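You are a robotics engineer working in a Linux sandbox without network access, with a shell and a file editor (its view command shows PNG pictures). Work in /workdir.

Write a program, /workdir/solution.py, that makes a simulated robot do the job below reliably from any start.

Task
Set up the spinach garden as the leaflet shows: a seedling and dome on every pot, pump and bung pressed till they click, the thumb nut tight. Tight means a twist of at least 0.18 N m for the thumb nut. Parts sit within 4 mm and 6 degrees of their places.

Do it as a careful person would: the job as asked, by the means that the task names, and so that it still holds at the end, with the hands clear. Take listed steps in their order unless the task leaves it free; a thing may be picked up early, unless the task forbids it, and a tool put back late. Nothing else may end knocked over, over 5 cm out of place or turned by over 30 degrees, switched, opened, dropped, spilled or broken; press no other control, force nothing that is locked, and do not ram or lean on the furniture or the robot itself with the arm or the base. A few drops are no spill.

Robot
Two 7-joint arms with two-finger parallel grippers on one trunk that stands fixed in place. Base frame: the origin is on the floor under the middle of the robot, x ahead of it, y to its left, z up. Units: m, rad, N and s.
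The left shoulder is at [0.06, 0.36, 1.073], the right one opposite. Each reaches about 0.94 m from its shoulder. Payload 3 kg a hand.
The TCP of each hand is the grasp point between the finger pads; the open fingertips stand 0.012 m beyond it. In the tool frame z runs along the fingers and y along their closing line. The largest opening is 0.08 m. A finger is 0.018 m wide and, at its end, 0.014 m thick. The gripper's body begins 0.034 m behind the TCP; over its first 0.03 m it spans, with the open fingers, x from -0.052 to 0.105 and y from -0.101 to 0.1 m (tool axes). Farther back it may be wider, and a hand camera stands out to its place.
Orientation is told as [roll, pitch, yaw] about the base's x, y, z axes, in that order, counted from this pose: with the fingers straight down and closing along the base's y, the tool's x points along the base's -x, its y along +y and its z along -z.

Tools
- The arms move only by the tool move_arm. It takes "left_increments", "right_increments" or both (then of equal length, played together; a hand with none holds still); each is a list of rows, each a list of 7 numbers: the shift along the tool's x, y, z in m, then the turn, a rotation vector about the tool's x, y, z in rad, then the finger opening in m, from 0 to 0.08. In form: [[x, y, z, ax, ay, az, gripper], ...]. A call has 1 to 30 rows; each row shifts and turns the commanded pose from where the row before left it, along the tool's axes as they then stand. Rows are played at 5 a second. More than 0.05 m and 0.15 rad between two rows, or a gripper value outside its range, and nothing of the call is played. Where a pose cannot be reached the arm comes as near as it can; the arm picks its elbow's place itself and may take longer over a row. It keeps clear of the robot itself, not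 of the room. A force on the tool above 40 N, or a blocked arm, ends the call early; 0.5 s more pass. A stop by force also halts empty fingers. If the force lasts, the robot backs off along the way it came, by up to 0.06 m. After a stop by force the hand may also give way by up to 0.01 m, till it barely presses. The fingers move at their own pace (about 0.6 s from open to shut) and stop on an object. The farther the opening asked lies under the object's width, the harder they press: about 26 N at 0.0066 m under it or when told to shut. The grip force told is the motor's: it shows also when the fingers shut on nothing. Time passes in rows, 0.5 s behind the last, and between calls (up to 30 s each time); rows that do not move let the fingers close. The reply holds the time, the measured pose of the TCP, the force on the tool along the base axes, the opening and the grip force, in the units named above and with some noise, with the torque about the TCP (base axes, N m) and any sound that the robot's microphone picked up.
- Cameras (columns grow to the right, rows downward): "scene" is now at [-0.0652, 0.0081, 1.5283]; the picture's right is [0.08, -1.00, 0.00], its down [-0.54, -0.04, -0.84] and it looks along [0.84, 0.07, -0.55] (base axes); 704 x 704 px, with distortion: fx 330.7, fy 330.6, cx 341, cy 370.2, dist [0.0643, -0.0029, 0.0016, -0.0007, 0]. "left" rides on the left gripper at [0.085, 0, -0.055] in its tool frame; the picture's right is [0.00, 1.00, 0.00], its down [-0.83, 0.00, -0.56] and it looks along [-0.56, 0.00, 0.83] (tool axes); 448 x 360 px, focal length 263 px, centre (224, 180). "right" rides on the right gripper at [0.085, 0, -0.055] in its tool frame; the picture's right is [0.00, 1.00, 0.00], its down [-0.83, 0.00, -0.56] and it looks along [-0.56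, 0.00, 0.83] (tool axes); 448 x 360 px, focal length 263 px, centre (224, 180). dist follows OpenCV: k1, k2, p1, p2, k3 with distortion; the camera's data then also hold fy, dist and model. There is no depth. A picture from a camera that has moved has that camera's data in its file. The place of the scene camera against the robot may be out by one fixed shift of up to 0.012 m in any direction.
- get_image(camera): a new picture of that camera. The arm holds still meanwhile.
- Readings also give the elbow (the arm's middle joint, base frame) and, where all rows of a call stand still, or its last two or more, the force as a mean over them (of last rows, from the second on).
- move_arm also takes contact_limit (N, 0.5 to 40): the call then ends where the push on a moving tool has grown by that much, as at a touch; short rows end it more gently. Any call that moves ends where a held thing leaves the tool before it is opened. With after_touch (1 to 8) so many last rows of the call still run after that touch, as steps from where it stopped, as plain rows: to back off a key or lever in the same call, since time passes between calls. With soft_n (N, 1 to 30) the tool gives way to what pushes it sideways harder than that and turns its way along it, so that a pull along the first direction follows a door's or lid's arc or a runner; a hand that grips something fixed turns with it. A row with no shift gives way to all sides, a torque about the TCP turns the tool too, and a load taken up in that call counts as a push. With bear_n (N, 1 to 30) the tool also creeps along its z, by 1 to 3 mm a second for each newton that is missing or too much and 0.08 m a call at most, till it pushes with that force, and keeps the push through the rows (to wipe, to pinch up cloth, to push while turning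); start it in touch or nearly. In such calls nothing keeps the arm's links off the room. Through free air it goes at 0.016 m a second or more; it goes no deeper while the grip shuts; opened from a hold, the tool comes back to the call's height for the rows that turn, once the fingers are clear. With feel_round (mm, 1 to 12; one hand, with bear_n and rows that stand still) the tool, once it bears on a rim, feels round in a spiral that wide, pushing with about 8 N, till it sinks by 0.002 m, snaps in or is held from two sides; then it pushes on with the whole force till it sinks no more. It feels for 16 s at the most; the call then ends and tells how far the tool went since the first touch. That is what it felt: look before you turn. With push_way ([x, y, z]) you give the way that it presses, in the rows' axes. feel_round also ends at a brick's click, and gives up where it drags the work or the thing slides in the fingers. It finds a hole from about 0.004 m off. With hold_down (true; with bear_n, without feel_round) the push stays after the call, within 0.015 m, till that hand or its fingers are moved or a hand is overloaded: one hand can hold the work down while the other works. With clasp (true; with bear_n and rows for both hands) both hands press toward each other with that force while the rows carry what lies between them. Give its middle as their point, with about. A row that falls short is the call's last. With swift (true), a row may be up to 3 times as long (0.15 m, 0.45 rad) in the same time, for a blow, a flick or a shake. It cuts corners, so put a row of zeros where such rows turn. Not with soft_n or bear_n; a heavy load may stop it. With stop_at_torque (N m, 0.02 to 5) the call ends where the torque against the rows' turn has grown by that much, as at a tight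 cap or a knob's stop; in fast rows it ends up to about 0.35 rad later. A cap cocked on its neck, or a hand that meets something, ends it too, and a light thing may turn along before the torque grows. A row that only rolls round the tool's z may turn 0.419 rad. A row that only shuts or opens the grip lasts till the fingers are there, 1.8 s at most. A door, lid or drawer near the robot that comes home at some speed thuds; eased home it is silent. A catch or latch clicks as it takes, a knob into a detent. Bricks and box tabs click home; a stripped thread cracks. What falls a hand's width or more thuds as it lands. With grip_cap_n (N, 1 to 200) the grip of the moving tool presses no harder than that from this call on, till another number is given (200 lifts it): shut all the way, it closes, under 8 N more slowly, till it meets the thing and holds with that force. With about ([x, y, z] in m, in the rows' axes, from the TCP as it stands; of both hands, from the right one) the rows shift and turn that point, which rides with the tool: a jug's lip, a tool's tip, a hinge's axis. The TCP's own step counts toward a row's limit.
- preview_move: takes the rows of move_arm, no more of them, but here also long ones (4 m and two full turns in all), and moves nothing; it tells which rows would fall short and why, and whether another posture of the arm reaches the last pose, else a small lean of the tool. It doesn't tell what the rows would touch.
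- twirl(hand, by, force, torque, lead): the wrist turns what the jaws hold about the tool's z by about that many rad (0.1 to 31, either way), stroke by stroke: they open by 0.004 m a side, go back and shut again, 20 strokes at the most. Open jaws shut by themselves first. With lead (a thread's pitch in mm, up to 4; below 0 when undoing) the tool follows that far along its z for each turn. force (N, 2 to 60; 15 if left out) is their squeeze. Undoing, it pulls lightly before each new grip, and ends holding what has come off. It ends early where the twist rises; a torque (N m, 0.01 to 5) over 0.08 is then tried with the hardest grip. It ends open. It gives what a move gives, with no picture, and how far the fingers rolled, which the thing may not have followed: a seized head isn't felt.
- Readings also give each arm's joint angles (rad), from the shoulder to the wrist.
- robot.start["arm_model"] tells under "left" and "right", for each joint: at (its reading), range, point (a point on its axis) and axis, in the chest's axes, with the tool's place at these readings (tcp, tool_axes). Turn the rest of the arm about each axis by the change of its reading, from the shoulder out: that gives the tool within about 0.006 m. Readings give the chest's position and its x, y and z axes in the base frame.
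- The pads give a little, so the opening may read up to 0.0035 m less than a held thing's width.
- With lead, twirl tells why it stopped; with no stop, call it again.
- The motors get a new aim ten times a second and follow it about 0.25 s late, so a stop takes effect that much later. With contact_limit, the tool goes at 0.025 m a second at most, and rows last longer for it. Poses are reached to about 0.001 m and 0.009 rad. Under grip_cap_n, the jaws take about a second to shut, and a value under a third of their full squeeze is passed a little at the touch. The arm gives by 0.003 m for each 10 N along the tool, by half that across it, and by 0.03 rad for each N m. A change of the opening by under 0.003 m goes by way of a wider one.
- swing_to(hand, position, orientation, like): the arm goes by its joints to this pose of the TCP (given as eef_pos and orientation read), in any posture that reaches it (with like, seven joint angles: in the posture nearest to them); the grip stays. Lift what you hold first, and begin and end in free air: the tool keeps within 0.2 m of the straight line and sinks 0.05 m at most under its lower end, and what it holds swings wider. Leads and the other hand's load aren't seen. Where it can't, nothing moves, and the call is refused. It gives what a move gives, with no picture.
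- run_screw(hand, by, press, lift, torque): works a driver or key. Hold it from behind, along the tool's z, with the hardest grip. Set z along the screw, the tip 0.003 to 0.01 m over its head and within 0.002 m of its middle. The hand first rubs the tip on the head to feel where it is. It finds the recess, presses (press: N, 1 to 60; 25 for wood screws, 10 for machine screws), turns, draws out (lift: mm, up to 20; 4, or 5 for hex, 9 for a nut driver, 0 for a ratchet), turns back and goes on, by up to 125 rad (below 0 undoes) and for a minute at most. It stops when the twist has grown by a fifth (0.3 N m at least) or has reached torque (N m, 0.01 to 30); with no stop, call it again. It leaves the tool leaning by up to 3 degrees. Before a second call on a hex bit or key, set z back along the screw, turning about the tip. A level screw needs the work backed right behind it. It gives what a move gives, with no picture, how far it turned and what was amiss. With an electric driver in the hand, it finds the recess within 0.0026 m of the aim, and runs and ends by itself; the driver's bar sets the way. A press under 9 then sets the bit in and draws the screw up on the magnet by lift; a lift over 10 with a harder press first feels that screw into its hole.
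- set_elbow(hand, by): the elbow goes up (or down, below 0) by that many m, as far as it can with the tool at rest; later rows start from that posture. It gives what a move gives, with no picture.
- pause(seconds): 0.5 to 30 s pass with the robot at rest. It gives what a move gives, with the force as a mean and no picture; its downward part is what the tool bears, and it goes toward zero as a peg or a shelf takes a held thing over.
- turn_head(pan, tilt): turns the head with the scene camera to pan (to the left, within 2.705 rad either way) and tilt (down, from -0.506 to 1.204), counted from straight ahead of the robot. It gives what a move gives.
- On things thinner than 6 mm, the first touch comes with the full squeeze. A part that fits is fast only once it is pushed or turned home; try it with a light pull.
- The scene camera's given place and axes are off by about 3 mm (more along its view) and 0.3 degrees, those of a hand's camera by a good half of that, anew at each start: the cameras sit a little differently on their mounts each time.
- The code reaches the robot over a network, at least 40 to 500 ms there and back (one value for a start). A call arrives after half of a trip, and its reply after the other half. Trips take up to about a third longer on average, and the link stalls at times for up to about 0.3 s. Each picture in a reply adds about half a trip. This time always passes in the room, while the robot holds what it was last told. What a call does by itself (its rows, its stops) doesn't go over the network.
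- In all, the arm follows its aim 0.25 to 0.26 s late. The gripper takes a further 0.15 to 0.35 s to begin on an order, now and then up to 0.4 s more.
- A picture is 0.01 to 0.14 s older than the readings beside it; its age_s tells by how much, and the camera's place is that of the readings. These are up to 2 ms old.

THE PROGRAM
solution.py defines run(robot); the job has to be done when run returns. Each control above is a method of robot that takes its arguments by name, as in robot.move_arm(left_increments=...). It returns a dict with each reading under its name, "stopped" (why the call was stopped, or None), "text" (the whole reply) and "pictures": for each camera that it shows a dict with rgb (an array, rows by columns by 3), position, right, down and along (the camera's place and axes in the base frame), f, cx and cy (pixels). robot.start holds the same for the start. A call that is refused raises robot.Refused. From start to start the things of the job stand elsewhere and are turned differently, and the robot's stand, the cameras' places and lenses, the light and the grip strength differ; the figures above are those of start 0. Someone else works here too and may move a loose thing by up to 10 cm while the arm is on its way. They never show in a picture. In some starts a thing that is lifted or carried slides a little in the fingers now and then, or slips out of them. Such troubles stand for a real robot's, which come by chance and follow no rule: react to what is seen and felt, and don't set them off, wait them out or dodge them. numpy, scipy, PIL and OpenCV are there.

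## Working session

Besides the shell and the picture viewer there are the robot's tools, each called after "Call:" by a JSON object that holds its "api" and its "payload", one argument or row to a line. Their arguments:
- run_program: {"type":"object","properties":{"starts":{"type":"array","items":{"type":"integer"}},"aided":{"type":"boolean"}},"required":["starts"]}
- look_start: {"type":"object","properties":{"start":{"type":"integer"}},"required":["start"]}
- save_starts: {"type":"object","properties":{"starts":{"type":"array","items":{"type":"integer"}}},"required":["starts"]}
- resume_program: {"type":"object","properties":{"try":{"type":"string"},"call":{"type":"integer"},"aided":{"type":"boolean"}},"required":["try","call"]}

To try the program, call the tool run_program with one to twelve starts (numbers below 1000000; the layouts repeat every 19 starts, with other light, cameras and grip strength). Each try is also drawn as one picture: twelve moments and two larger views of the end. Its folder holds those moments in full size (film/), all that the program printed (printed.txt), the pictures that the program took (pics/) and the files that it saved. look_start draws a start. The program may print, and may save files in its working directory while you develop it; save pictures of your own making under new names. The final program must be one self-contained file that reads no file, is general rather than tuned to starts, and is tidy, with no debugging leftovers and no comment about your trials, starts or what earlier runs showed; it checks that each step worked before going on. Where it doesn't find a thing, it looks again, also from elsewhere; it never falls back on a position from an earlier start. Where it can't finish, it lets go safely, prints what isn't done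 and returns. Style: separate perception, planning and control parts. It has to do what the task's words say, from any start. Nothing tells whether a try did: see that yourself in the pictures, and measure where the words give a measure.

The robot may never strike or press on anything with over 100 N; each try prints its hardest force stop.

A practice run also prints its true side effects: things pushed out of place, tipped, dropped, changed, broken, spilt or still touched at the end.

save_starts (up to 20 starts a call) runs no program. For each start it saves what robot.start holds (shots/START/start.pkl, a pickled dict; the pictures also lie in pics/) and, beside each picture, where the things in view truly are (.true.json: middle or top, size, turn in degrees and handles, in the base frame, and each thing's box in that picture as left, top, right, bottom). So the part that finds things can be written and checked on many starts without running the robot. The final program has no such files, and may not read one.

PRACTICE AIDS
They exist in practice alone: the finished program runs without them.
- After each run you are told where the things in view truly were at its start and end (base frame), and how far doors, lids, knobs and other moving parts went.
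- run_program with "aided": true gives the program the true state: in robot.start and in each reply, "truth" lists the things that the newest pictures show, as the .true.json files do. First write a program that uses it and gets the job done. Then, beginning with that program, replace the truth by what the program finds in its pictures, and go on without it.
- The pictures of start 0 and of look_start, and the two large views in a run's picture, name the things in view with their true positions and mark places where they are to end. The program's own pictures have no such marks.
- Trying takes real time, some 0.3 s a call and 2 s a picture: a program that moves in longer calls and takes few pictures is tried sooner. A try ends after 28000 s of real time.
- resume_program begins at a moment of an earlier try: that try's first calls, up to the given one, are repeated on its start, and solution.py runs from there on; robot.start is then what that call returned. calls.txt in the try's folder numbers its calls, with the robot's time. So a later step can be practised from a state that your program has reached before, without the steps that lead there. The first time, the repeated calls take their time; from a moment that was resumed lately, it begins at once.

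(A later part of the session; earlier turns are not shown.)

```bash
cd /workdir && wc -l src/*.py && cat src/a_geometry.py src/b_shapes.py
```

```text
  107 src/a_geometry.py
  199 src/b_shapes.py
  354 src/c_perception.py
  302 src/d_planning.py
  104 src/e_arm.py
  424 src/f_job.py
 1490 total
"""Sets up the spinach garden in the order of its leaflet.

The file has five parts: geometry, the shapes of the kit, perception (fitting
those shapes to the hand cameras' pictures), planning (grips, reach and ways)
and control (arm motions, and the job that strings them together).
Units are m, rad and N; sizes of shapes are written in mm.
"""
import functools
import itertools
import re

import cv2
import numpy as np
from scipy import ndimage
from scipy.spatial.transform import Rotation

MM = 0.001
QUARTER = np.pi / 2


class Trouble(Exception):
    """A step did not work out."""


# =============================================================================
# Geometry
# =============================================================================

def rotation(x=0.0, y=0.0, z=0.0):
    """Matrix of a rotation vector."""
    return Rotation.from_rotvec([x, y, z]).as_matrix()


def rotation_vector(matrix):
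    return Rotation.from_matrix(matrix).as_rotvec()


def wrap(angle, period=2 * np.pi):
    return (angle + period / 2) % period - period / 2


class Pose:
    """A place p and axes R; `@` chains poses or maps points."""

    def __init__(self, p=(0, 0, 0), R=None):
        self.p = np.array(p, float)
        self.R = np.eye(3) if R is None else R

    def __matmul__(self, other):
        if isinstance(other, Pose):
            return Pose(self.R @ other.p + self.p, self.R @ other.R)
        return np.asarray(other, float) @ self.R.T + self.p

    def inverse(self):
        return Pose(-self.R.T @ self.p, self.R.T)

    def moved(self, x=0.0, y=0.0, z=0.0):
        return Pose(self.p + [x, y, z], self.R)

    def at_height(self, z):
        return Pose([self.p[0], self.p[1], z], self.R)

    def nudged(self, step, frame):
        """Shifted by step[:3] and turned by step[3:] in the frame's axes, about its origin."""
        turn = rotation(*(frame.R @ step[3:]))
        return Pose(frame.p + turn @ (self.p - frame.p) + frame.R @ step[:3], turn @ self.R)

    @property
    def yaw(self):
        return float(np.arctan2(self.R[1, 0] - self.R[0, 1], self.R[0, 0] + self.R[1, 1]))

    @property
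    def tilt(self):
        return float(np.arccos(np.clip(self.R[2, 2], -1, 1)))


def upright(x=0.0, y=0.0, z=0.0, yaw=0.0):
    return Pose([x, y, z], rotation(z=yaw))


def between(a, b, share):
    """The pose a share of the way from one pose to another."""
    return Pose(a.p + share * (b.p - a.p), a.R @ rotation(*(share * rotation_vector(a.R.T @ b.R))))


def turn_between(a, b):
    return float(np.linalg.norm(rotation_vector(a.R.T @ b.R)))


def apart(a, b):
    """Level distance between two poses."""
    return float(np.hypot(*(a.p - b.p)[:2]))


FINGERS_DOWN = np.diag([-1.0, 1.0, -1.0])


def tool_pose(p, yaw=0.0, lean=0.0):
    """Tool at p with the fingers down, then leaning ahead and turned about the vertical."""
    return Pose(p, rotation(z=yaw) @ rotation(y=-lean) @ FINGERS_DOWN)




def heading(tool):
    """Turn of the fingers' closing line about the vertical, counted so that the wrists never pass its jump."""
    return float(wrap(np.arctan2(-tool.R[0, 1], tool.R[1, 1]) - 0.9) + 0.9)
# =============================================================================
# Shapes of the kit
# Each has its origin in the middle of its underside, x to its back, z up.
# =============================================================================

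def line_samples(a, b, spacing=2 * MM, most=30):
    """Points along a straight edge, and its direction at each."""
    a, b = np.asarray(a, float), np.asarray(b, float)
    length = np.linalg.norm(b - a)
    count = int(np.clip(length / spacing, 3, most))
    share = (np.arange(count) + 0.8) / (count + 0.6)
    return a + share[:, None] * (b - a), np.tile((b - a) / length, (count, 1))


class Block:
    """A box, or a box-shaped hole. `edges` names the crisp ones: top, bottom, sides."""

    def __init__(self, x, y, depth, width, low, high, edges="", hole=False):
        self.middle = np.array([x, y, (low + high) / 2]) * MM
        self.half = np.array([depth, width, high - low]) * MM / 2
        self.heights = np.array([low, high]) * MM
        self.edges, self.hole = edges, hole

    def contains(self, points, margin):
        return (np.abs(points - self.middle) < self.half - margin).all(-1)

    def samples(self, edges, eye):
        corners = [(1, 1), (1, -1), (-1, -1), (-1, 1), (1, 1)]
        ends = []
        for a, b in zip(corners, corners[1:]):
            ends += [((*a, 1), (*b, 1))] * ("t" in edges)
            ends += [((*a, -1), (*b, -1))] * ("b" in edges)
            ends += [((*a, -1), (*a, 1))] * ("s" in edges)
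        return [line_samples(self.middle + self.half * a, self.middle + self.half * b) for a, b in ends]


class Round:
    """An upright cylinder or cone, or such a hole."""

    def __init__(self, x, y, r_low, r_high, low, high, edges="", hole=False):
        self.axis = np.array([x, y]) * MM
        self.radii = np.array([r_low, r_high]) * MM
        self.heights = np.array([low, high]) * MM
        self.edges, self.hole = edges, hole

    def radius(self, z):
        (r0, r1), (z0, z1) = self.radii, self.heights
        return r0 + (z - z0) * (r1 - r0) / (z1 - z0)

    def contains(self, points, margin):
        z = points[..., 2]
        off = np.hypot(points[..., 0] - self.axis[0], points[..., 1] - self.axis[1])
        return (z > self.heights[0] + margin) & (z < self.heights[1] - margin) & (off < self.radius(z) - margin)

    def samples(self, edges, eye):
        found = []
        for name, r, z in zip("bt", self.radii, self.heights):
            if name in edges:
                a = np.linspace(0, 2 * np.pi, int(np.clip(np.pi * r / MM, 16, 48)), endpoint=False)
                points = np.c_[self.axis + r * np.c_[np.cos(a), np.sin(a)], np.full(len(a), z)]
                found.append((points, np.c_[-np.sin(a), np.cos(a), 0 * a]))
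        if "s" in edges:
            dx, dy = eye[:2] - self.axis
            spread = np.arccos(np.clip(self.radius(eye[2]) / max(np.hypot(dx, dy), MM), -1, 1))
            for a in np.arctan2(dy, dx) + np.array([spread, -spread]):
                out = np.array([np.cos(a), np.sin(a)])
                found.append(line_samples(*[(*(self.axis + r * out), z) for r, z in zip(self.radii, self.heights)]))
        return found


class Shape:
    """Solids and holes, laid on each other in order; the edges of `inner` pieces show through its walls."""

    SIGHT_STEPS = np.r_[np.arange(0.8, 12, 0.8), np.arange(12, 130, 2.5)] * MM

    def __init__(self, name, pieces, colour=None, spots=(), is_round=False, inner=()):
        self.name, self.pieces, self.is_round, self.inner = name, pieces, is_round, inner
        self.colour, self.spots = colour, np.array(spots, float).reshape(-1, 3) * MM
        self.hull = np.vstack([points for piece in pieces if not piece.hole
                               for points, _ in piece.samples("tbs", np.array([1.0, 0, 0]))])
        self.middle = (self.hull.min(0) + self.hull.max(0)) / 2
        self.radius = float(np.linalg.norm(self.hull - self.middle, axis=1).max())

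    def fills(self, points, margin):
        solid = np.zeros(points.shape[:-1], bool)
        for piece in self.pieces:
            if piece.hole:
                solid &= ~piece.contains(points, -abs(margin))
            else:
                solid |= piece.contains(points, margin)
        return solid

    @functools.cache
    def skin(self, spacing):
        """Points all over the surface."""
        axes = [np.linspace(low, high, int((high - low) / spacing) + 2) for low, high in zip(self.hull.min(0), self.hull.max(0))]
        axes[2] = np.union1d(axes[2], [piece.heights for piece in self.pieces])
        grid = np.stack(np.meshgrid(*axes, indexing="ij"), -1)
        solid = self.fills(grid, -1e-6)
        return grid[solid & ~ndimage.binary_erosion(solid)]

    def hides(self, points, eye):
        """Which points this shape covers from the eye (all in the shape's frame)."""
        sight = eye - points
        sight /= np.linalg.norm(sight, axis=1, keepdims=True)
        return self.fills(points[:, None] + sight[:, None] * self.SIGHT_STEPS[:, None], 0.2 * MM).any(1)

    def outline(self, eye):
        """Edge points seen from the eye, and the edges' directions there."""
        found = [edge for piece in self.pieces for edge in piece.samples(piece.edges, eye)]
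        points, directions = (np.vstack(column) for column in zip(*found))
        seen = ~self.hides(points, eye)
        found = [(points[seen], directions[seen])] + [edge for piece in self.inner for edge in piece.samples(piece.edges, eye)]
        return [np.vstack(column) for column in zip(*found)]


def ring(radius, z, count=8):
    return [(radius * np.cos(a), radius * np.sin(a), z) for a in np.linspace(0, 2 * np.pi, count, endpoint=False)]


POT_HOLES = [(20, y) for y in (84, 28, -28, -84)]
STICK_HOLE, BUNG_HOLE, DECK_HANDLE = (-38, 75), (-38, -75), (-38, 0)
CRADLE, SOCKET, LAMP_HOLE = (-36, 0), (87, 0), (68, 0)
RIM_HEIGHT, LEDGE_HEIGHT, DECK_TOP = 76, 66, 74

TANK_PIECES = [
    Block(0, 0, 144, 242, 0, RIM_HEIGHT, "ts"), Block(0, 0, 136.2, 234.2, LEDGE_HEIGHT, RIM_HEIGHT, "t", hole=True),
    Block(0, 0, 127, 225, 8, LEDGE_HEIGHT, hole=True),
    Block(*SOCKET, 30.2, 30.2, 0, RIM_HEIGHT, "t"), Block(*SOCKET, 18.7, 18.7, 20, RIM_HEIGHT, "t", hole=True)]
TANK = Shape("tank", TANK_PIECES + [
    Block(*CRADLE, 37.4, 47.3, 8, 16, "t"), Block(*CRADLE, 31.7, 41.7, 8, 16, hole=True)],
    "pale", [(x, y, RIM_HEIGHT) for x in (-70, 70) for y in (-90, -30, 30, 90)])


def deck_pieces(z, edges):
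    holes = [(*hole, 17) for hole in POT_HOLES] + [(*STICK_HOLE, 5.5), (*BUNG_HOLE, 12.6)]
    return ([Block(0, 0, 134, 232.2, z, z + 8, edges)]
            + [Round(x, y, r, r, z, z + 8, "t", hole=True) for x, y, r in holes]
            + [Block(*DECK_HANDLE, 11.4, 43, z + 8, z + 27.7)])


DECK_SPOTS = [(x, y) for x in (-58, -12, 55) for y in (-104, -52, 0, 52, 104)]
DECK = Shape("deck", deck_pieces(0, "t"), "green", [(*spot, 8) for spot in DECK_SPOTS])
GARDEN = Shape("tank with its deck", TANK_PIECES + deck_pieces(LEDGE_HEIGHT, ""), "green",
               [(*spot, DECK_TOP) for spot in DECK_SPOTS])
LAMP = Shape("lamp", [
    Block(0, 0, 65.2, 200.3, 2, 16, "t"), Block(58.2, 0, 51.2, 32.1, 0, 18, "ts"),
    Block(*LAMP_HOLE, 12.6, 12.6, 0, 18, "t", hole=True)],
    "pale", [(x, y, 16) for x in (-15, 15) for y in (-70, -25, 25, 70)])
PUMP = Shape("pump", [Block(0, 0, 29.2, 39.2, 0, 29.8, "tbs"), Round(0, 0, 4.9, 4.9, 29.8, 43.5, "ts")],
             "black", [(x, y, 29.6) for x in (-10, 10) for y in (-14, 14)])
BUNG = Shape("bung", [Round(0, 0, 12, 12, 0, 7.8), Round(0, 0, 16.7, 16.7, 7.8, 19.1, "tbs")],
             "blue", ring(9, 19), is_round=True)
STICK = Shape("level stick", [Round(0, 0, 4.7, 4.7, 0, 50.5, "bs"), Round(0, 0, 9.2, 9.2, 50.5, 63, "tbs")],
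              "red", ring(4, 60), is_round=True)
POT = Shape("pot", [Round(0, 0, 14.4, 15.9, 0, 32.2, "bs"), Round(0, 0, 23.4, 23.4, 32.2, 35.1, "tb"),
                    Round(0, 0, 17.2, 17.2, 35.1, 45, "ts"), Round(0, 0, 13.3, 13.3, 3, 45, "t", hole=True)],
            "black", ring(15, 45), is_round=True)
SEEDLING = Shape("seedling", [Round(0, 0, 10.9, 12, 0, 51, "tbs")],
                 "brown", ring(0, 42, 1) + ring(5, 40, 4), is_round=True)
DOME = Shape("dome", [Round(0, 0, 22.2, 21.8, 0, 44, "bs"), Round(0, 0, 21.8, 16.1, 44, 50, "ts")],
             "pale", ring(9, 50), is_round=True, inner=[Round(0, 0, 19.1, 19.1, 0, 44, "b")])
POST = Shape("post", [Block(0, 0, 17.5, 17.5, 0, 175.4, "tbs"), Block(0, 0, 11.7, 11.7, 175.4, 191.7, "ts"),
                      Round(0, 0, 3, 3, 191.7, 204.5, "s")])
NUT = Shape("thumb nut", [Round(0, 0, 7, 7, 0, 3.5), Round(0, 0, 14.4, 14.4, 3.5, 16, "tbs"),
                          Round(0, 0, 2.8, 2.8, 0, 16, "t", hole=True)], "black", ring(8, 16), is_round=True)

# The kit's tray: where it holds its parts, from the middle of the row of pots.
TRAY_COLUMNS = (-102, -34, 34, 102)
TRAY_PLACES = {
    POT: [(0, y) for y in TRAY_COLUMNS], SEEDLING: [(67, y) for y in TRAY_COLUMNS],
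    DOME: [(135.2, y) for y in TRAY_COLUMNS], PUMP: [(203.2, -102)], NUT: [(203.2, -34)],
    BUNG: [(203.2, 34)], STICK: [(203.2, 102)], POST: [(270.4, 0)]}
TRAY = Shape("tray", [piece for y in TRAY_COLUMNS for piece in (
    Round(0, y, 23.4, 23.4, 32.2, 35.1, "t"), Round(0, y, 17.2, 17.2, 35.1, 45),
    Round(67, y, 15.4, 15.4, 0, 16, "ts"), Round(67, y, 11.2, 12, 16, 51, "s"),
    Round(135.2, y, 22.1, 22.1, 0, 44, "bs"))] + [
    Block(203.2, -102, 29.2, 39.2, 0, 29.6, "t"), Round(203.2, -34, 14.4, 14.4, 3.5, 16, "t"),
    Round(203.2, 34, 16.7, 16.7, 7.8, 19.1, "t"), Round(203.2, 102, 9.2, 9.2, 50.5, 63, "tbs"),
    Block(270.4, 0, 26.7, 26.7, 0, 34.3, "ts")], "black", [(0, y, 40) for y in TRAY_COLUMNS])

BARE_TRAY = Shape("bare tray", [
    Block(135.5, 0, 339, 274, -8, 0), *[Round(67, y, 15.4, 15.4, 0, 16) for y in TRAY_COLUMNS],
    Round(203.2, 102, 10, 10, 0, 25), Block(270.4, 0, 26.7, 26.7, 0, 34.3)])
MAT = Shape("mat", [Block(84, 0, 339, 280, -16, -8), *[Block(0, y, 110, 8, -8, 0) for y in (-42, 42)]])

# Heights over the table at which the kit is laid out.
TRAY_LEVEL, DECK_LEVEL, LAMP_LEVEL = 8 * MM, 16 * MM, 8 * MM




@functools.cache
def hand_shape(opening):
    """The gripper with its camera and wrist, in the tool frame."""
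    half = opening / MM / 2
    fingers = [Block(0, side * (half + out), depth, width, low, high) for side in (-1, 1)
               for out, depth, width, low, high in ((7, 18, 14, -7, 12), (14, 20, 20, -20, -7), (22, 20, 22, -34, -20))]
    return Shape("hand", fingers + [Block(26.5, 0, 157, 202, -100, -34), Round(0, 0, 55, 55, -250, -100)])
```

```bash
cd /workdir && cat src/c_perception.py
```

```text
# =============================================================================
# Perception
# =============================================================================

# The hand camera in the tool frame: its axes are the picture's right, down and along.
CAMERA = Pose([0.085, 0, -0.0558], np.array([[0, -0.8269, -0.5624], [1, 0, 0], [0, -0.5624, 0.8269]]))
# Dark outline of one finger pad in the tool frame, with the fingers wide open.
PAD_OUTLINE = MM * np.array([
    (9, 38.66, 9.05), (9, 49.62, 9.03), (9, 49.21, -5.46), (-9, 48.27, -5.77), (-9, 40.39, -5.58), (-9, 40.22, 0.97)])
WIDE_OPEN = 0.08

# How loosely a fit may move a pose: shifts along, and turns about, x, y and z.
ON_LEVEL = np.array([0.02, 0.02, 1e-6, 1e-6, 1e-6, 0.1])
ANY_WAY = np.array([0.01, 0.01, 0.01, 0.1, 0.1, 0.1])
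IN_PADS = np.array([0.004, 0.001, 0.004, 0.02, 0.1, 0.05])
FINGERS_PLAY = np.array([0.0002, 0.0005, 0.0002, 0.005, 0.002, 0.005])
SLIDING = np.array([0.0007, 0.0005, 0.002, 0.005, 0.03, 0.005])
ON_TENON = np.array([0.005, 0.005, 0.0003, 0.03, 0.03, 0.05])
SURE = 0.55     # share of an outline that has to match for a thing to count as seen

COLOURS = {
    "black": lambda r, g, b, level: max(r, g, b) < 0.62 * level,
    "pale": lambda r, g, b, level: r + g + b > 1.7 * level and b > 0.45 * max(r, g),
    "green": lambda r, g, b, level: g > 0.95 * r and g > 1.6 * b,
    "blue": lambda r, g, b, level: b > 1.25 * r,
    "red": lambda r, g, b, level: r > 1.9 * g,
    "brown": lambda r, g, b, level: r > 1.08 * g and g < 0.8 * level,
}


def covered(points, eye, covers):
    """Which points lie behind one of the covers, each a shape and its pose."""
    hidden = np.zeros(len(points), bool)
    sight = (points - eye) / np.linalg.norm(points - eye, axis=1, keepdims=True)
    for shape, pose in covers:
        near = ~hidden & (np.linalg.norm(np.cross(sight, pose @ shape.middle - eye), axis=1) < shape.radius)
        if near.any():
            back = pose.inverse()
            hidden[near] = shape.hides(back @ points[near], back @ eye)
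    return hidden


class View:
    """One picture of a hand camera, with the camera's place in the base frame."""

    BINS = 8

    def __init__(self, picture, opening, mount):
        left, _, right = np.linalg.svd(np.array([picture[axis] for axis in ("right", "down", "along")]).T)
        told = Pose(picture["position"], left @ right)
        self.tool = told @ CAMERA.inverse()
        self.camera = told @ mount
        self.focal = float(picture["f"])
        self.centre = np.array([picture["cx"], picture["cy"]]) - 0.5
        self.rgb = np.asarray(picture["rgb"])
        self.image = cv2.GaussianBlur(self.rgb.astype(np.float32), (0, 0), 0.7)
        self.size = np.array(self.image.shape[1::-1])
        self.level = float(np.median(self.image[..., 1]))
        self.clear = self.mask_fingers(opening)
        self.responses = None

    def project(self, points):
        local = (points - self.camera.p) @ self.camera.R
        return local[..., :2] / np.maximum(local[..., 2:], 0.005) * self.focal + self.centre

    def mask_fingers(self, opening):
        clear = np.zeros(self.image.shape[:2], np.uint8)
        clear[3:-3, 3:-3] = 1
        pad = [(y, z) for y in (-2, 15.5) for z in (-7, 10.5)]
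        shank = [(6, -5), (15.5, -5), (18, -35), (32, -35)]
        for side in (-1, 1):
            for section in (pad, shank):
                corners = [(x * MM, side * (opening / 2 + y * MM), z * MM) for x in (-10, 10) for y, z in section]
                pixels = np.round(self.project(self.tool @ corners)).astype(np.int32)
                cv2.fillConvexPoly(clear, cv2.convexHull(pixels), 0)
        return clear

    def shows(self, pixels):
        column, row = np.moveaxis(np.clip(np.round(pixels), 0, self.size - 1).astype(int), -1, 0)
        return self.clear[row, column] > 0

    def edge_pixels(self, points, directions):
        """Pixels of edge points, and the edges' normals in the picture."""
        pixels = self.project(points)
        along = self.project(points + 0.1 * MM * directions) - pixels
        along /= np.linalg.norm(along, axis=1, keepdims=True) + 1e-12
        return pixels, np.c_[-along[:, 1], along[:, 0]]

    def nearest_edges(self, pixels, normals, reach):
        """For each pixel: how far along its normal an edge lies, and how plain it is (0 to 1)."""
        steps = np.arange(-reach - 1, reach + 1.01, 0.5)
        along = np.c_[-normals[:, 1], normals[:, 0]]
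        profile = 0
        for side in (-1, 0, 1):
            grid = (pixels[:, None] + normals[:, None] * steps[:, None] + side * along[:, None]).astype(np.float32)
            profile = profile + cv2.remap(self.image, grid[..., 0], grid[..., 1], cv2.INTER_LINEAR,
                                          borderMode=cv2.BORDER_REPLICATE) / 3
        slope = np.linalg.norm(profile[:, 2:] - profile[:, :-2], axis=2)
        steps, inner = steps[1:-1], slope[:, 1:-1]
        peaks = (inner >= slope[:, 2:]) & (inner >= slope[:, :-2])
        merit = np.where(peaks, np.sqrt(inner) * np.exp(-(steps[1:-1] / reach) ** 2), 0)
        rows, best = np.arange(len(pixels)), merit.argmax(1) + 1
        before, peak, after = (slope[rows, best + shift] for shift in (-1, 0, 1))
        offsets = steps[best] + np.clip(0.25 * (before - after) / np.minimum(before - 2 * peak + after, -1e-6), -1, 1)
        contrast = peak / (profile[rows, best + 1].mean(1) + 25)
        return offsets, np.where(merit.max(1) > 0, np.clip((contrast - 0.02) / 0.05, 0, 1), 0)

    @classmethod
    def bins_of(cls, normals):
        return np.round(np.arctan2(normals[:, 1], normals[:, 0]) * cls.BINS / np.pi).astype(int) % cls.BINS

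    def edge_responses(self):
        """For each of some normal directions: how plain an edge runs near each pixel."""
        if self.responses is None:
            gx, gy = (cv2.Sobel(self.image, cv2.CV_32F, *order, scale=1 / 8) for order in ((1, 0), (0, 1)))
            scale = self.image.mean(2) + 25
            angles = np.arange(self.BINS) * np.pi / self.BINS
            slopes = [np.linalg.norm(np.cos(a) * gx + np.sin(a) * gy, axis=2) / scale for a in angles]
            self.responses = []
            for index, slope in enumerate(slopes):
                plain = np.clip((slope - 2 * slopes[index - self.BINS // 2] - 0.01) / 0.06, 0, 1)
                spread = cv2.GaussianBlur(cv2.dilate(plain, np.ones((3, 3))), (0, 0), 1.2)
                self.responses.append(np.where(self.clear, spread, 0.25))
            self.responses = np.array(self.responses, np.float32)
        return self.responses

    def uncovered(self, points, covers):
        """Which points lie in the picture, behind neither the fingers nor one of the covering shapes."""
        seen = self.shows(self.project(points))
        seen[seen] = ~covered(points[seen], self.camera.p, covers)
        return seen

    def has_colour(self, shape, pose, covers=()):
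        """Whether the shape's colour shows where the pose puts it."""
        if shape.colour is None:
            return True
        spots = pose @ shape.spots
        pixels = np.round(self.project(spots[self.uncovered(spots, covers)])).astype(int)
        if len(pixels) == 0:
            return False
        return bool(COLOURS[shape.colour](*np.median(self.image[pixels[:, 1], pixels[:, 0]], axis=0), self.level))


class Sighting:
    """A fitted pose, the share of its outline that the picture bears out, and the share that is in view.

    Its merit is low as well where only the edges of one direction match, as on any straight thing.
    """

    def __init__(self, pose, match=0.0, in_view=0.0, crosswise=1.0):
        self.pose, self.match, self.in_view = pose, match, in_view
        self.merit = match * min(1.0, 0.4 + in_view) * min(1.0, 0.5 + crosswise)


def robust_step(slopes, offsets, weights, leeway, drift, reach):
    """Least-squares step that brings model edges onto picture edges, held back by the leeway."""
    step = np.zeros(len(leeway))
    for _ in range(5):
        trust = weights / (1 + ((offsets - slopes @ step) / (0.3 * reach)) ** 2)
        normal = slopes.T @ (slopes * trust[:, None]) + np.diag(leeway ** -2.0)
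        step = np.linalg.solve(normal, slopes.T @ (trust * offsets) - drift / leeway ** 2)
    return step


def visible_outline(view, shape, pose, covers=()):
    """Edge points and directions of a shape in the base frame, and the share of them in view."""
    points, directions = shape.outline(pose.inverse() @ view.camera.p)
    points, directions = pose @ points, directions @ pose.R.T
    seen = view.uncovered(points, covers)
    return points[seen], directions[seen], float(seen.mean()) if len(seen) else 0.0


def edge_equations(view, shape, pose, covers, axes, reach):
    """For each edge point in view: how it moves with the pose, how far its edge is, how plain; and the share in view."""
    points, directions, in_view = visible_outline(view, shape, pose, covers)
    if len(points) < 12:
        return np.zeros((0, 6)), np.zeros(0), np.zeros(0), in_view
    pixels, normals = view.edge_pixels(points, directions)
    motions = [np.tile(axis, (len(points), 1)) for axis in axes.R.T] + [np.cross(axis, points - axes.p) for axis in axes.R.T]
    slopes = np.array([((view.project(points + 1e-6 * m) - pixels) * normals).sum(1) / 1e-6 for m in motions]).T
    if shape.is_round:
        spin = axes.R.T @ pose.R[:, 2]
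        slopes[:, 3:] -= np.outer(slopes[:, 3:] @ spin, spin)
    return slopes, *view.nearest_edges(pixels, normals, reach), in_view


def fit(view, shape, pose, leeway=ON_LEVEL, frame=None, covers=(), reaches=(5, 3, 2, 1.5), also=()):
    """Refines a pose on the edges in a view, and `also` in others; `covers` are shapes that may stand in front."""
    frame = frame or Pose(pose.p)
    start, drift = pose, np.zeros(6)
    for reach in reaches:
        *columns, in_view = zip(*[edge_equations(one, shape, pose, covers, frame @ Pose(drift[:3]), reach) for one in (view, *also)])
        slopes, offsets, weights = (np.concatenate(column) for column in columns)
        if len(offsets) == 0:
            return Sighting(pose)
        step = robust_step(slopes, offsets, weights, leeway, drift, reach)
        drift = drift + step
        pose = start.nudged(drift, frame)
    found = np.minimum(2 * weights, 1) * (np.abs(offsets - slopes @ step) < 0.9)
    lengthwise = np.abs(slopes[:, :3] @ frame.R.T @ pose.R[:, 2]) < 0.15 * np.linalg.norm(slopes[:, :3], axis=1)
    return Sighting(pose, float(found.mean()), max(in_view), float(found[~lengthwise].sum() / max(1, (~lengthwise).sum())))


def fit_fallen(views, shape, pose, covers):
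    """A pose refined on several views: in the attitude given, or in another if that fits much better."""
    level = fit(views[0], shape, pose, covers=covers, also=views[1:])
    free = fit(views[0], shape, pose, ANY_WAY, covers=covers, reaches=(8, 5, 3, 2, 2, 1.5), also=views[1:])
    return free if free.match > level.match + 0.12 else level


def outline_scores(view, shape, pose, shifts, covers=()):
    """How well the picture's edges agree with the shape at each of some shifts of its pose."""
    points, directions = shape.outline(pose.inverse() @ view.camera.p)
    points, directions = pose @ points, directions @ pose.R.T
    seen = ~covered(points, view.camera.p, covers)
    points, directions = points[seen], directions[seen]
    if len(points) == 0:
        return np.zeros(len(shifts))
    stride = max(1, len(points) // 120)
    points, directions = points[::stride], directions[::stride]
    bins = View.bins_of(view.edge_pixels(points, directions)[1])
    local, steps = (np.float32(v @ view.camera.R).T for v in (points - view.camera.p, shifts))
    scale = np.float32(view.focal) / np.maximum(local[2] + steps[2][:, None], np.float32(0.005))
    column, row = (np.clip((local[k] + steps[k][:, None]) * scale + np.float32(view.centre[k] + 0.5),
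                           0, int(view.size[k]) - 1).astype(np.int32) for k in (0, 1))
    return view.edge_responses()[bins, row, column].mean(1)


def search(view, shape, guess, radius, turn=0.0, covers=(), ground=None, keep=4):
    """Sightings of a shape within a radius and a turn of a guess, the best first.

    They have the guess's tilt, and its height unless a ground is given for them to rest on.
    """
    pitch = 2.5 * np.linalg.norm(guess @ shape.middle - view.camera.p) / view.focal
    extent = np.abs((shape.hull @ guess.R.T)[:, :2]).max()
    count = int(turn * extent / pitch / 1.5)
    tiles = int(np.ceil(radius / max(0.045 if ground else 0.03, extent)))
    half = radius / tiles
    offsets = np.linspace(-half, half, 2 * int(np.ceil(half / pitch)) + 1)
    middles = (2 * np.arange(tiles) + 1 - tiles) * half
    level_shifts = np.array([(x, y, 0) for x in offsets for y in offsets])
    hits = []
    for x, y in itertools.product(middles, middles):
        for yaw in np.linspace(-turn, turn, 2 * count + 1) if count else [0.0]:
            pose = Pose(guess.p + (x, y, 0), rotation(z=yaw) @ guess.R)
            shifts = ground.rest(shape, pose, level_shifts) if ground else level_shifts
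            scores = outline_scores(view, shape, pose, shifts, () if ground else covers)
            hits += [(scores[i], pose.moved(*shifts[i])) for i in np.argsort(-scores)[:12]]
    marks = shape.hull[:: len(shape.hull) // 8]
    tried, found = [], []
    for _, pose in sorted(hits, key=lambda hit: -hit[0]):
        pixels = view.project(pose @ marks)
        if all(np.linalg.norm(pixels - other, axis=1).max() > 6 for other in tried) and view.has_colour(shape, pose, covers):
            tried.append(pixels)
            found.append(fit(view, shape, pose, covers=covers))
            if len(found) == keep:
                break
    return sorted(found, key=lambda sighting: -sighting.merit)


def attitudes(shape, propped):
    """The ways in which a dropped part may come to rest, each with how far it may be turned: flat on the
    ground, upright first, or else propped up on something."""
    if shape in (DECK, LAMP):
        slants = [(x, 0) for x in (-0.33, -0.15, 0.15, 0.33)] + [(0, y) for y in (-0.45, -0.2, 0.2, 0.45)]
        return [(rotation(x, y), 0.4) for x, y in slants] if propped else [(rotation(), 0.9)]
    if propped:
        return [(rotation(y=tilt), np.pi) for tilt in ((0.2, 0.45, 0.9, 1.15, 1.35, 1.8) if shape is POST else (0.45, 1.0, 2.0))]
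    sides = [rotation(y=QUARTER - {POT: 0.27, STICK: 0.09}.get(shape, 0))] + [rotation(x=QUARTER)] * (shape is PUMP)
    return [(rotation(), 0 if shape.is_round else QUARTER)] + [(side, np.pi) for side in sides]


def locate(view, shape, guess, covers=(), plain=0.8):
    """Sighting of a thing that is where it was thought to be, or very near."""
    found = [fit(view, shape, guess, covers=covers)]
    if found[0].match < plain:
        found += search(view, shape, guess, 0.007, 0.0 if shape.is_round else 0.04, covers)
    return max(found, key=lambda sighting: sighting.merit)


class Imprint:
    """The edges of a part as the hand camera saw them when it was grasped; they move only if the part slides."""

    def __init__(self, view, shape, grip, covers=()):
        pose = fit(view, shape, view.tool @ grip, IN_PADS, view.tool, covers).pose
        points, directions, _ = visible_outline(view, shape, pose, covers)
        pixels, normals = view.edge_pixels(points, directions)
        offsets, weights = view.nearest_edges(pixels, normals, 2)
        telling = (weights > 0.7) & (np.abs(normals[:, 1]) > 0.5)
        self.pixels, self.normals = (pixels + offsets[:, None] * normals)[telling], normals[telling]

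    def holds(self, view):
        """Whether those edges are still there, give or take the fingers' sideways play."""
        if len(self.pixels) < 4:
            return False
        shares = []
        for play in (0, -1, 1):
            offsets, weights = view.nearest_edges(self.pixels + (play, 0), self.normals, 2)
            shares.append(np.mean((np.abs(offsets) < 1) & (weights > 0.2)))
        print("    rest", round(max(shares), 2), len(self.pixels))
        return max(shares) > 0.7


def slid_grip(view, shape, grip):
    """The pose in the tool frame of a part that has slid down or swung in the fingers; None if it shows no such change."""
    held = view.tool @ grip
    shifts = np.array([(0, 0, -z) for z in np.arange(-3, 35 if shape is POST else 14, 0.6) * MM])
    hits = []
    for swing in np.arange(-0.3, 0.301, 0.01 if shape.radius > 0.06 else 0.03):
        pose = held.nudged(np.array([0, 0, 0, 0, swing, 0]), view.tool)
        scores = outline_scores(view, shape, pose, shifts)
        hits.append((scores.max(), pose.moved(*shifts[scores.argmax()])))
    found = [fit(view, shape, pose, SLIDING, view.tool, reaches=(3, 2, 1.5)) for _, pose in sorted(hits, key=lambda hit: -hit[0])[:6]]
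    best, unmoved = max(found, key=lambda sighting: sighting.merit), fit(view, shape, held, FINGERS_PLAY, view.tool, reaches=(2, 1.5))
    print("    slid", np.round((best.pose.p - held.p) * 1000, 1), round(turn_between(best.pose, held), 3), round(best.merit, 2), round(unmoved.merit, 2))
    moved = np.linalg.norm(best.pose.p - held.p) > 1.5 * MM or turn_between(best.pose, held) > 0.025
    return view.tool.inverse() @ best.pose if moved and best.merit > max(SURE, unmoved.merit + 0.15) else None


def mount_from_fingers(picture, opening):
    """How a hand camera sits on its mount, from where its wide open finger pads show; None if unclear."""
    edges = [line_samples(*(np.array(ends) + [0, (opening - WIDE_OPEN) / 2, 0]) * [1, side, 1], spacing=0.6 * MM, most=14)
             for side in (-1, 1) for ends in zip(PAD_OUTLINE, PAD_OUTLINE[1:])]
    view = View(picture, opening, Pose())
    told = view.camera
    points = view.tool @ np.vstack([edge[0][2:-2] for edge in edges])
    directions = np.vstack([edge[1][2:-2] for edge in edges]) @ view.tool.R.T
    normals = view.edge_pixels(points, directions)[1]

    def pixels_at(drift):
        view.camera = told @ Pose(drift[:3], rotation(*drift[3:]))
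        return view.project(points)

    def darkness(drift):
        pixels = pixels_at(drift)
        inward = normals * np.sign((points - view.tool.p) @ view.tool.R[:, 1])[:, None]
        sides = [np.clip(pixels + 2 * way * inward, 0, view.size - 1).astype(int) for way in (-1, 1)]
        outer, inner = (view.image[side[:, 1], side[:, 0]].sum(1) + 30 for side in sides)
        return np.minimum(np.log(outer / inner), 0.6).mean()

    across, along = np.arange(-5, 5.1) * MM, np.arange(-7, 7.1) * MM
    drift = max((np.array([x, y, z, 0, 0, 0]) for x in across for y in across for z in along), key=darkness)
    leeway = np.array([0.003, 0.003, 0.003, 0.0005, 0.0005, 0.002])
    for reach in (3, 2, 1.5):
        pixels = pixels_at(drift)
        offsets, weights = view.nearest_edges(pixels, normals, reach)
        slopes = np.array([((pixels_at(drift + 1e-6 * e) - pixels) * normals).sum(1) / 1e-6 for e in np.eye(6)]).T
        step = robust_step(slopes, offsets, weights, leeway, drift, reach)
        drift = drift + step
    if np.mean((weights > 0.5) & (np.abs(offsets - slopes @ step) < 0.7)) < 0.7:
        return None
    return Pose(drift[:3], rotation(*drift[3:]))
```

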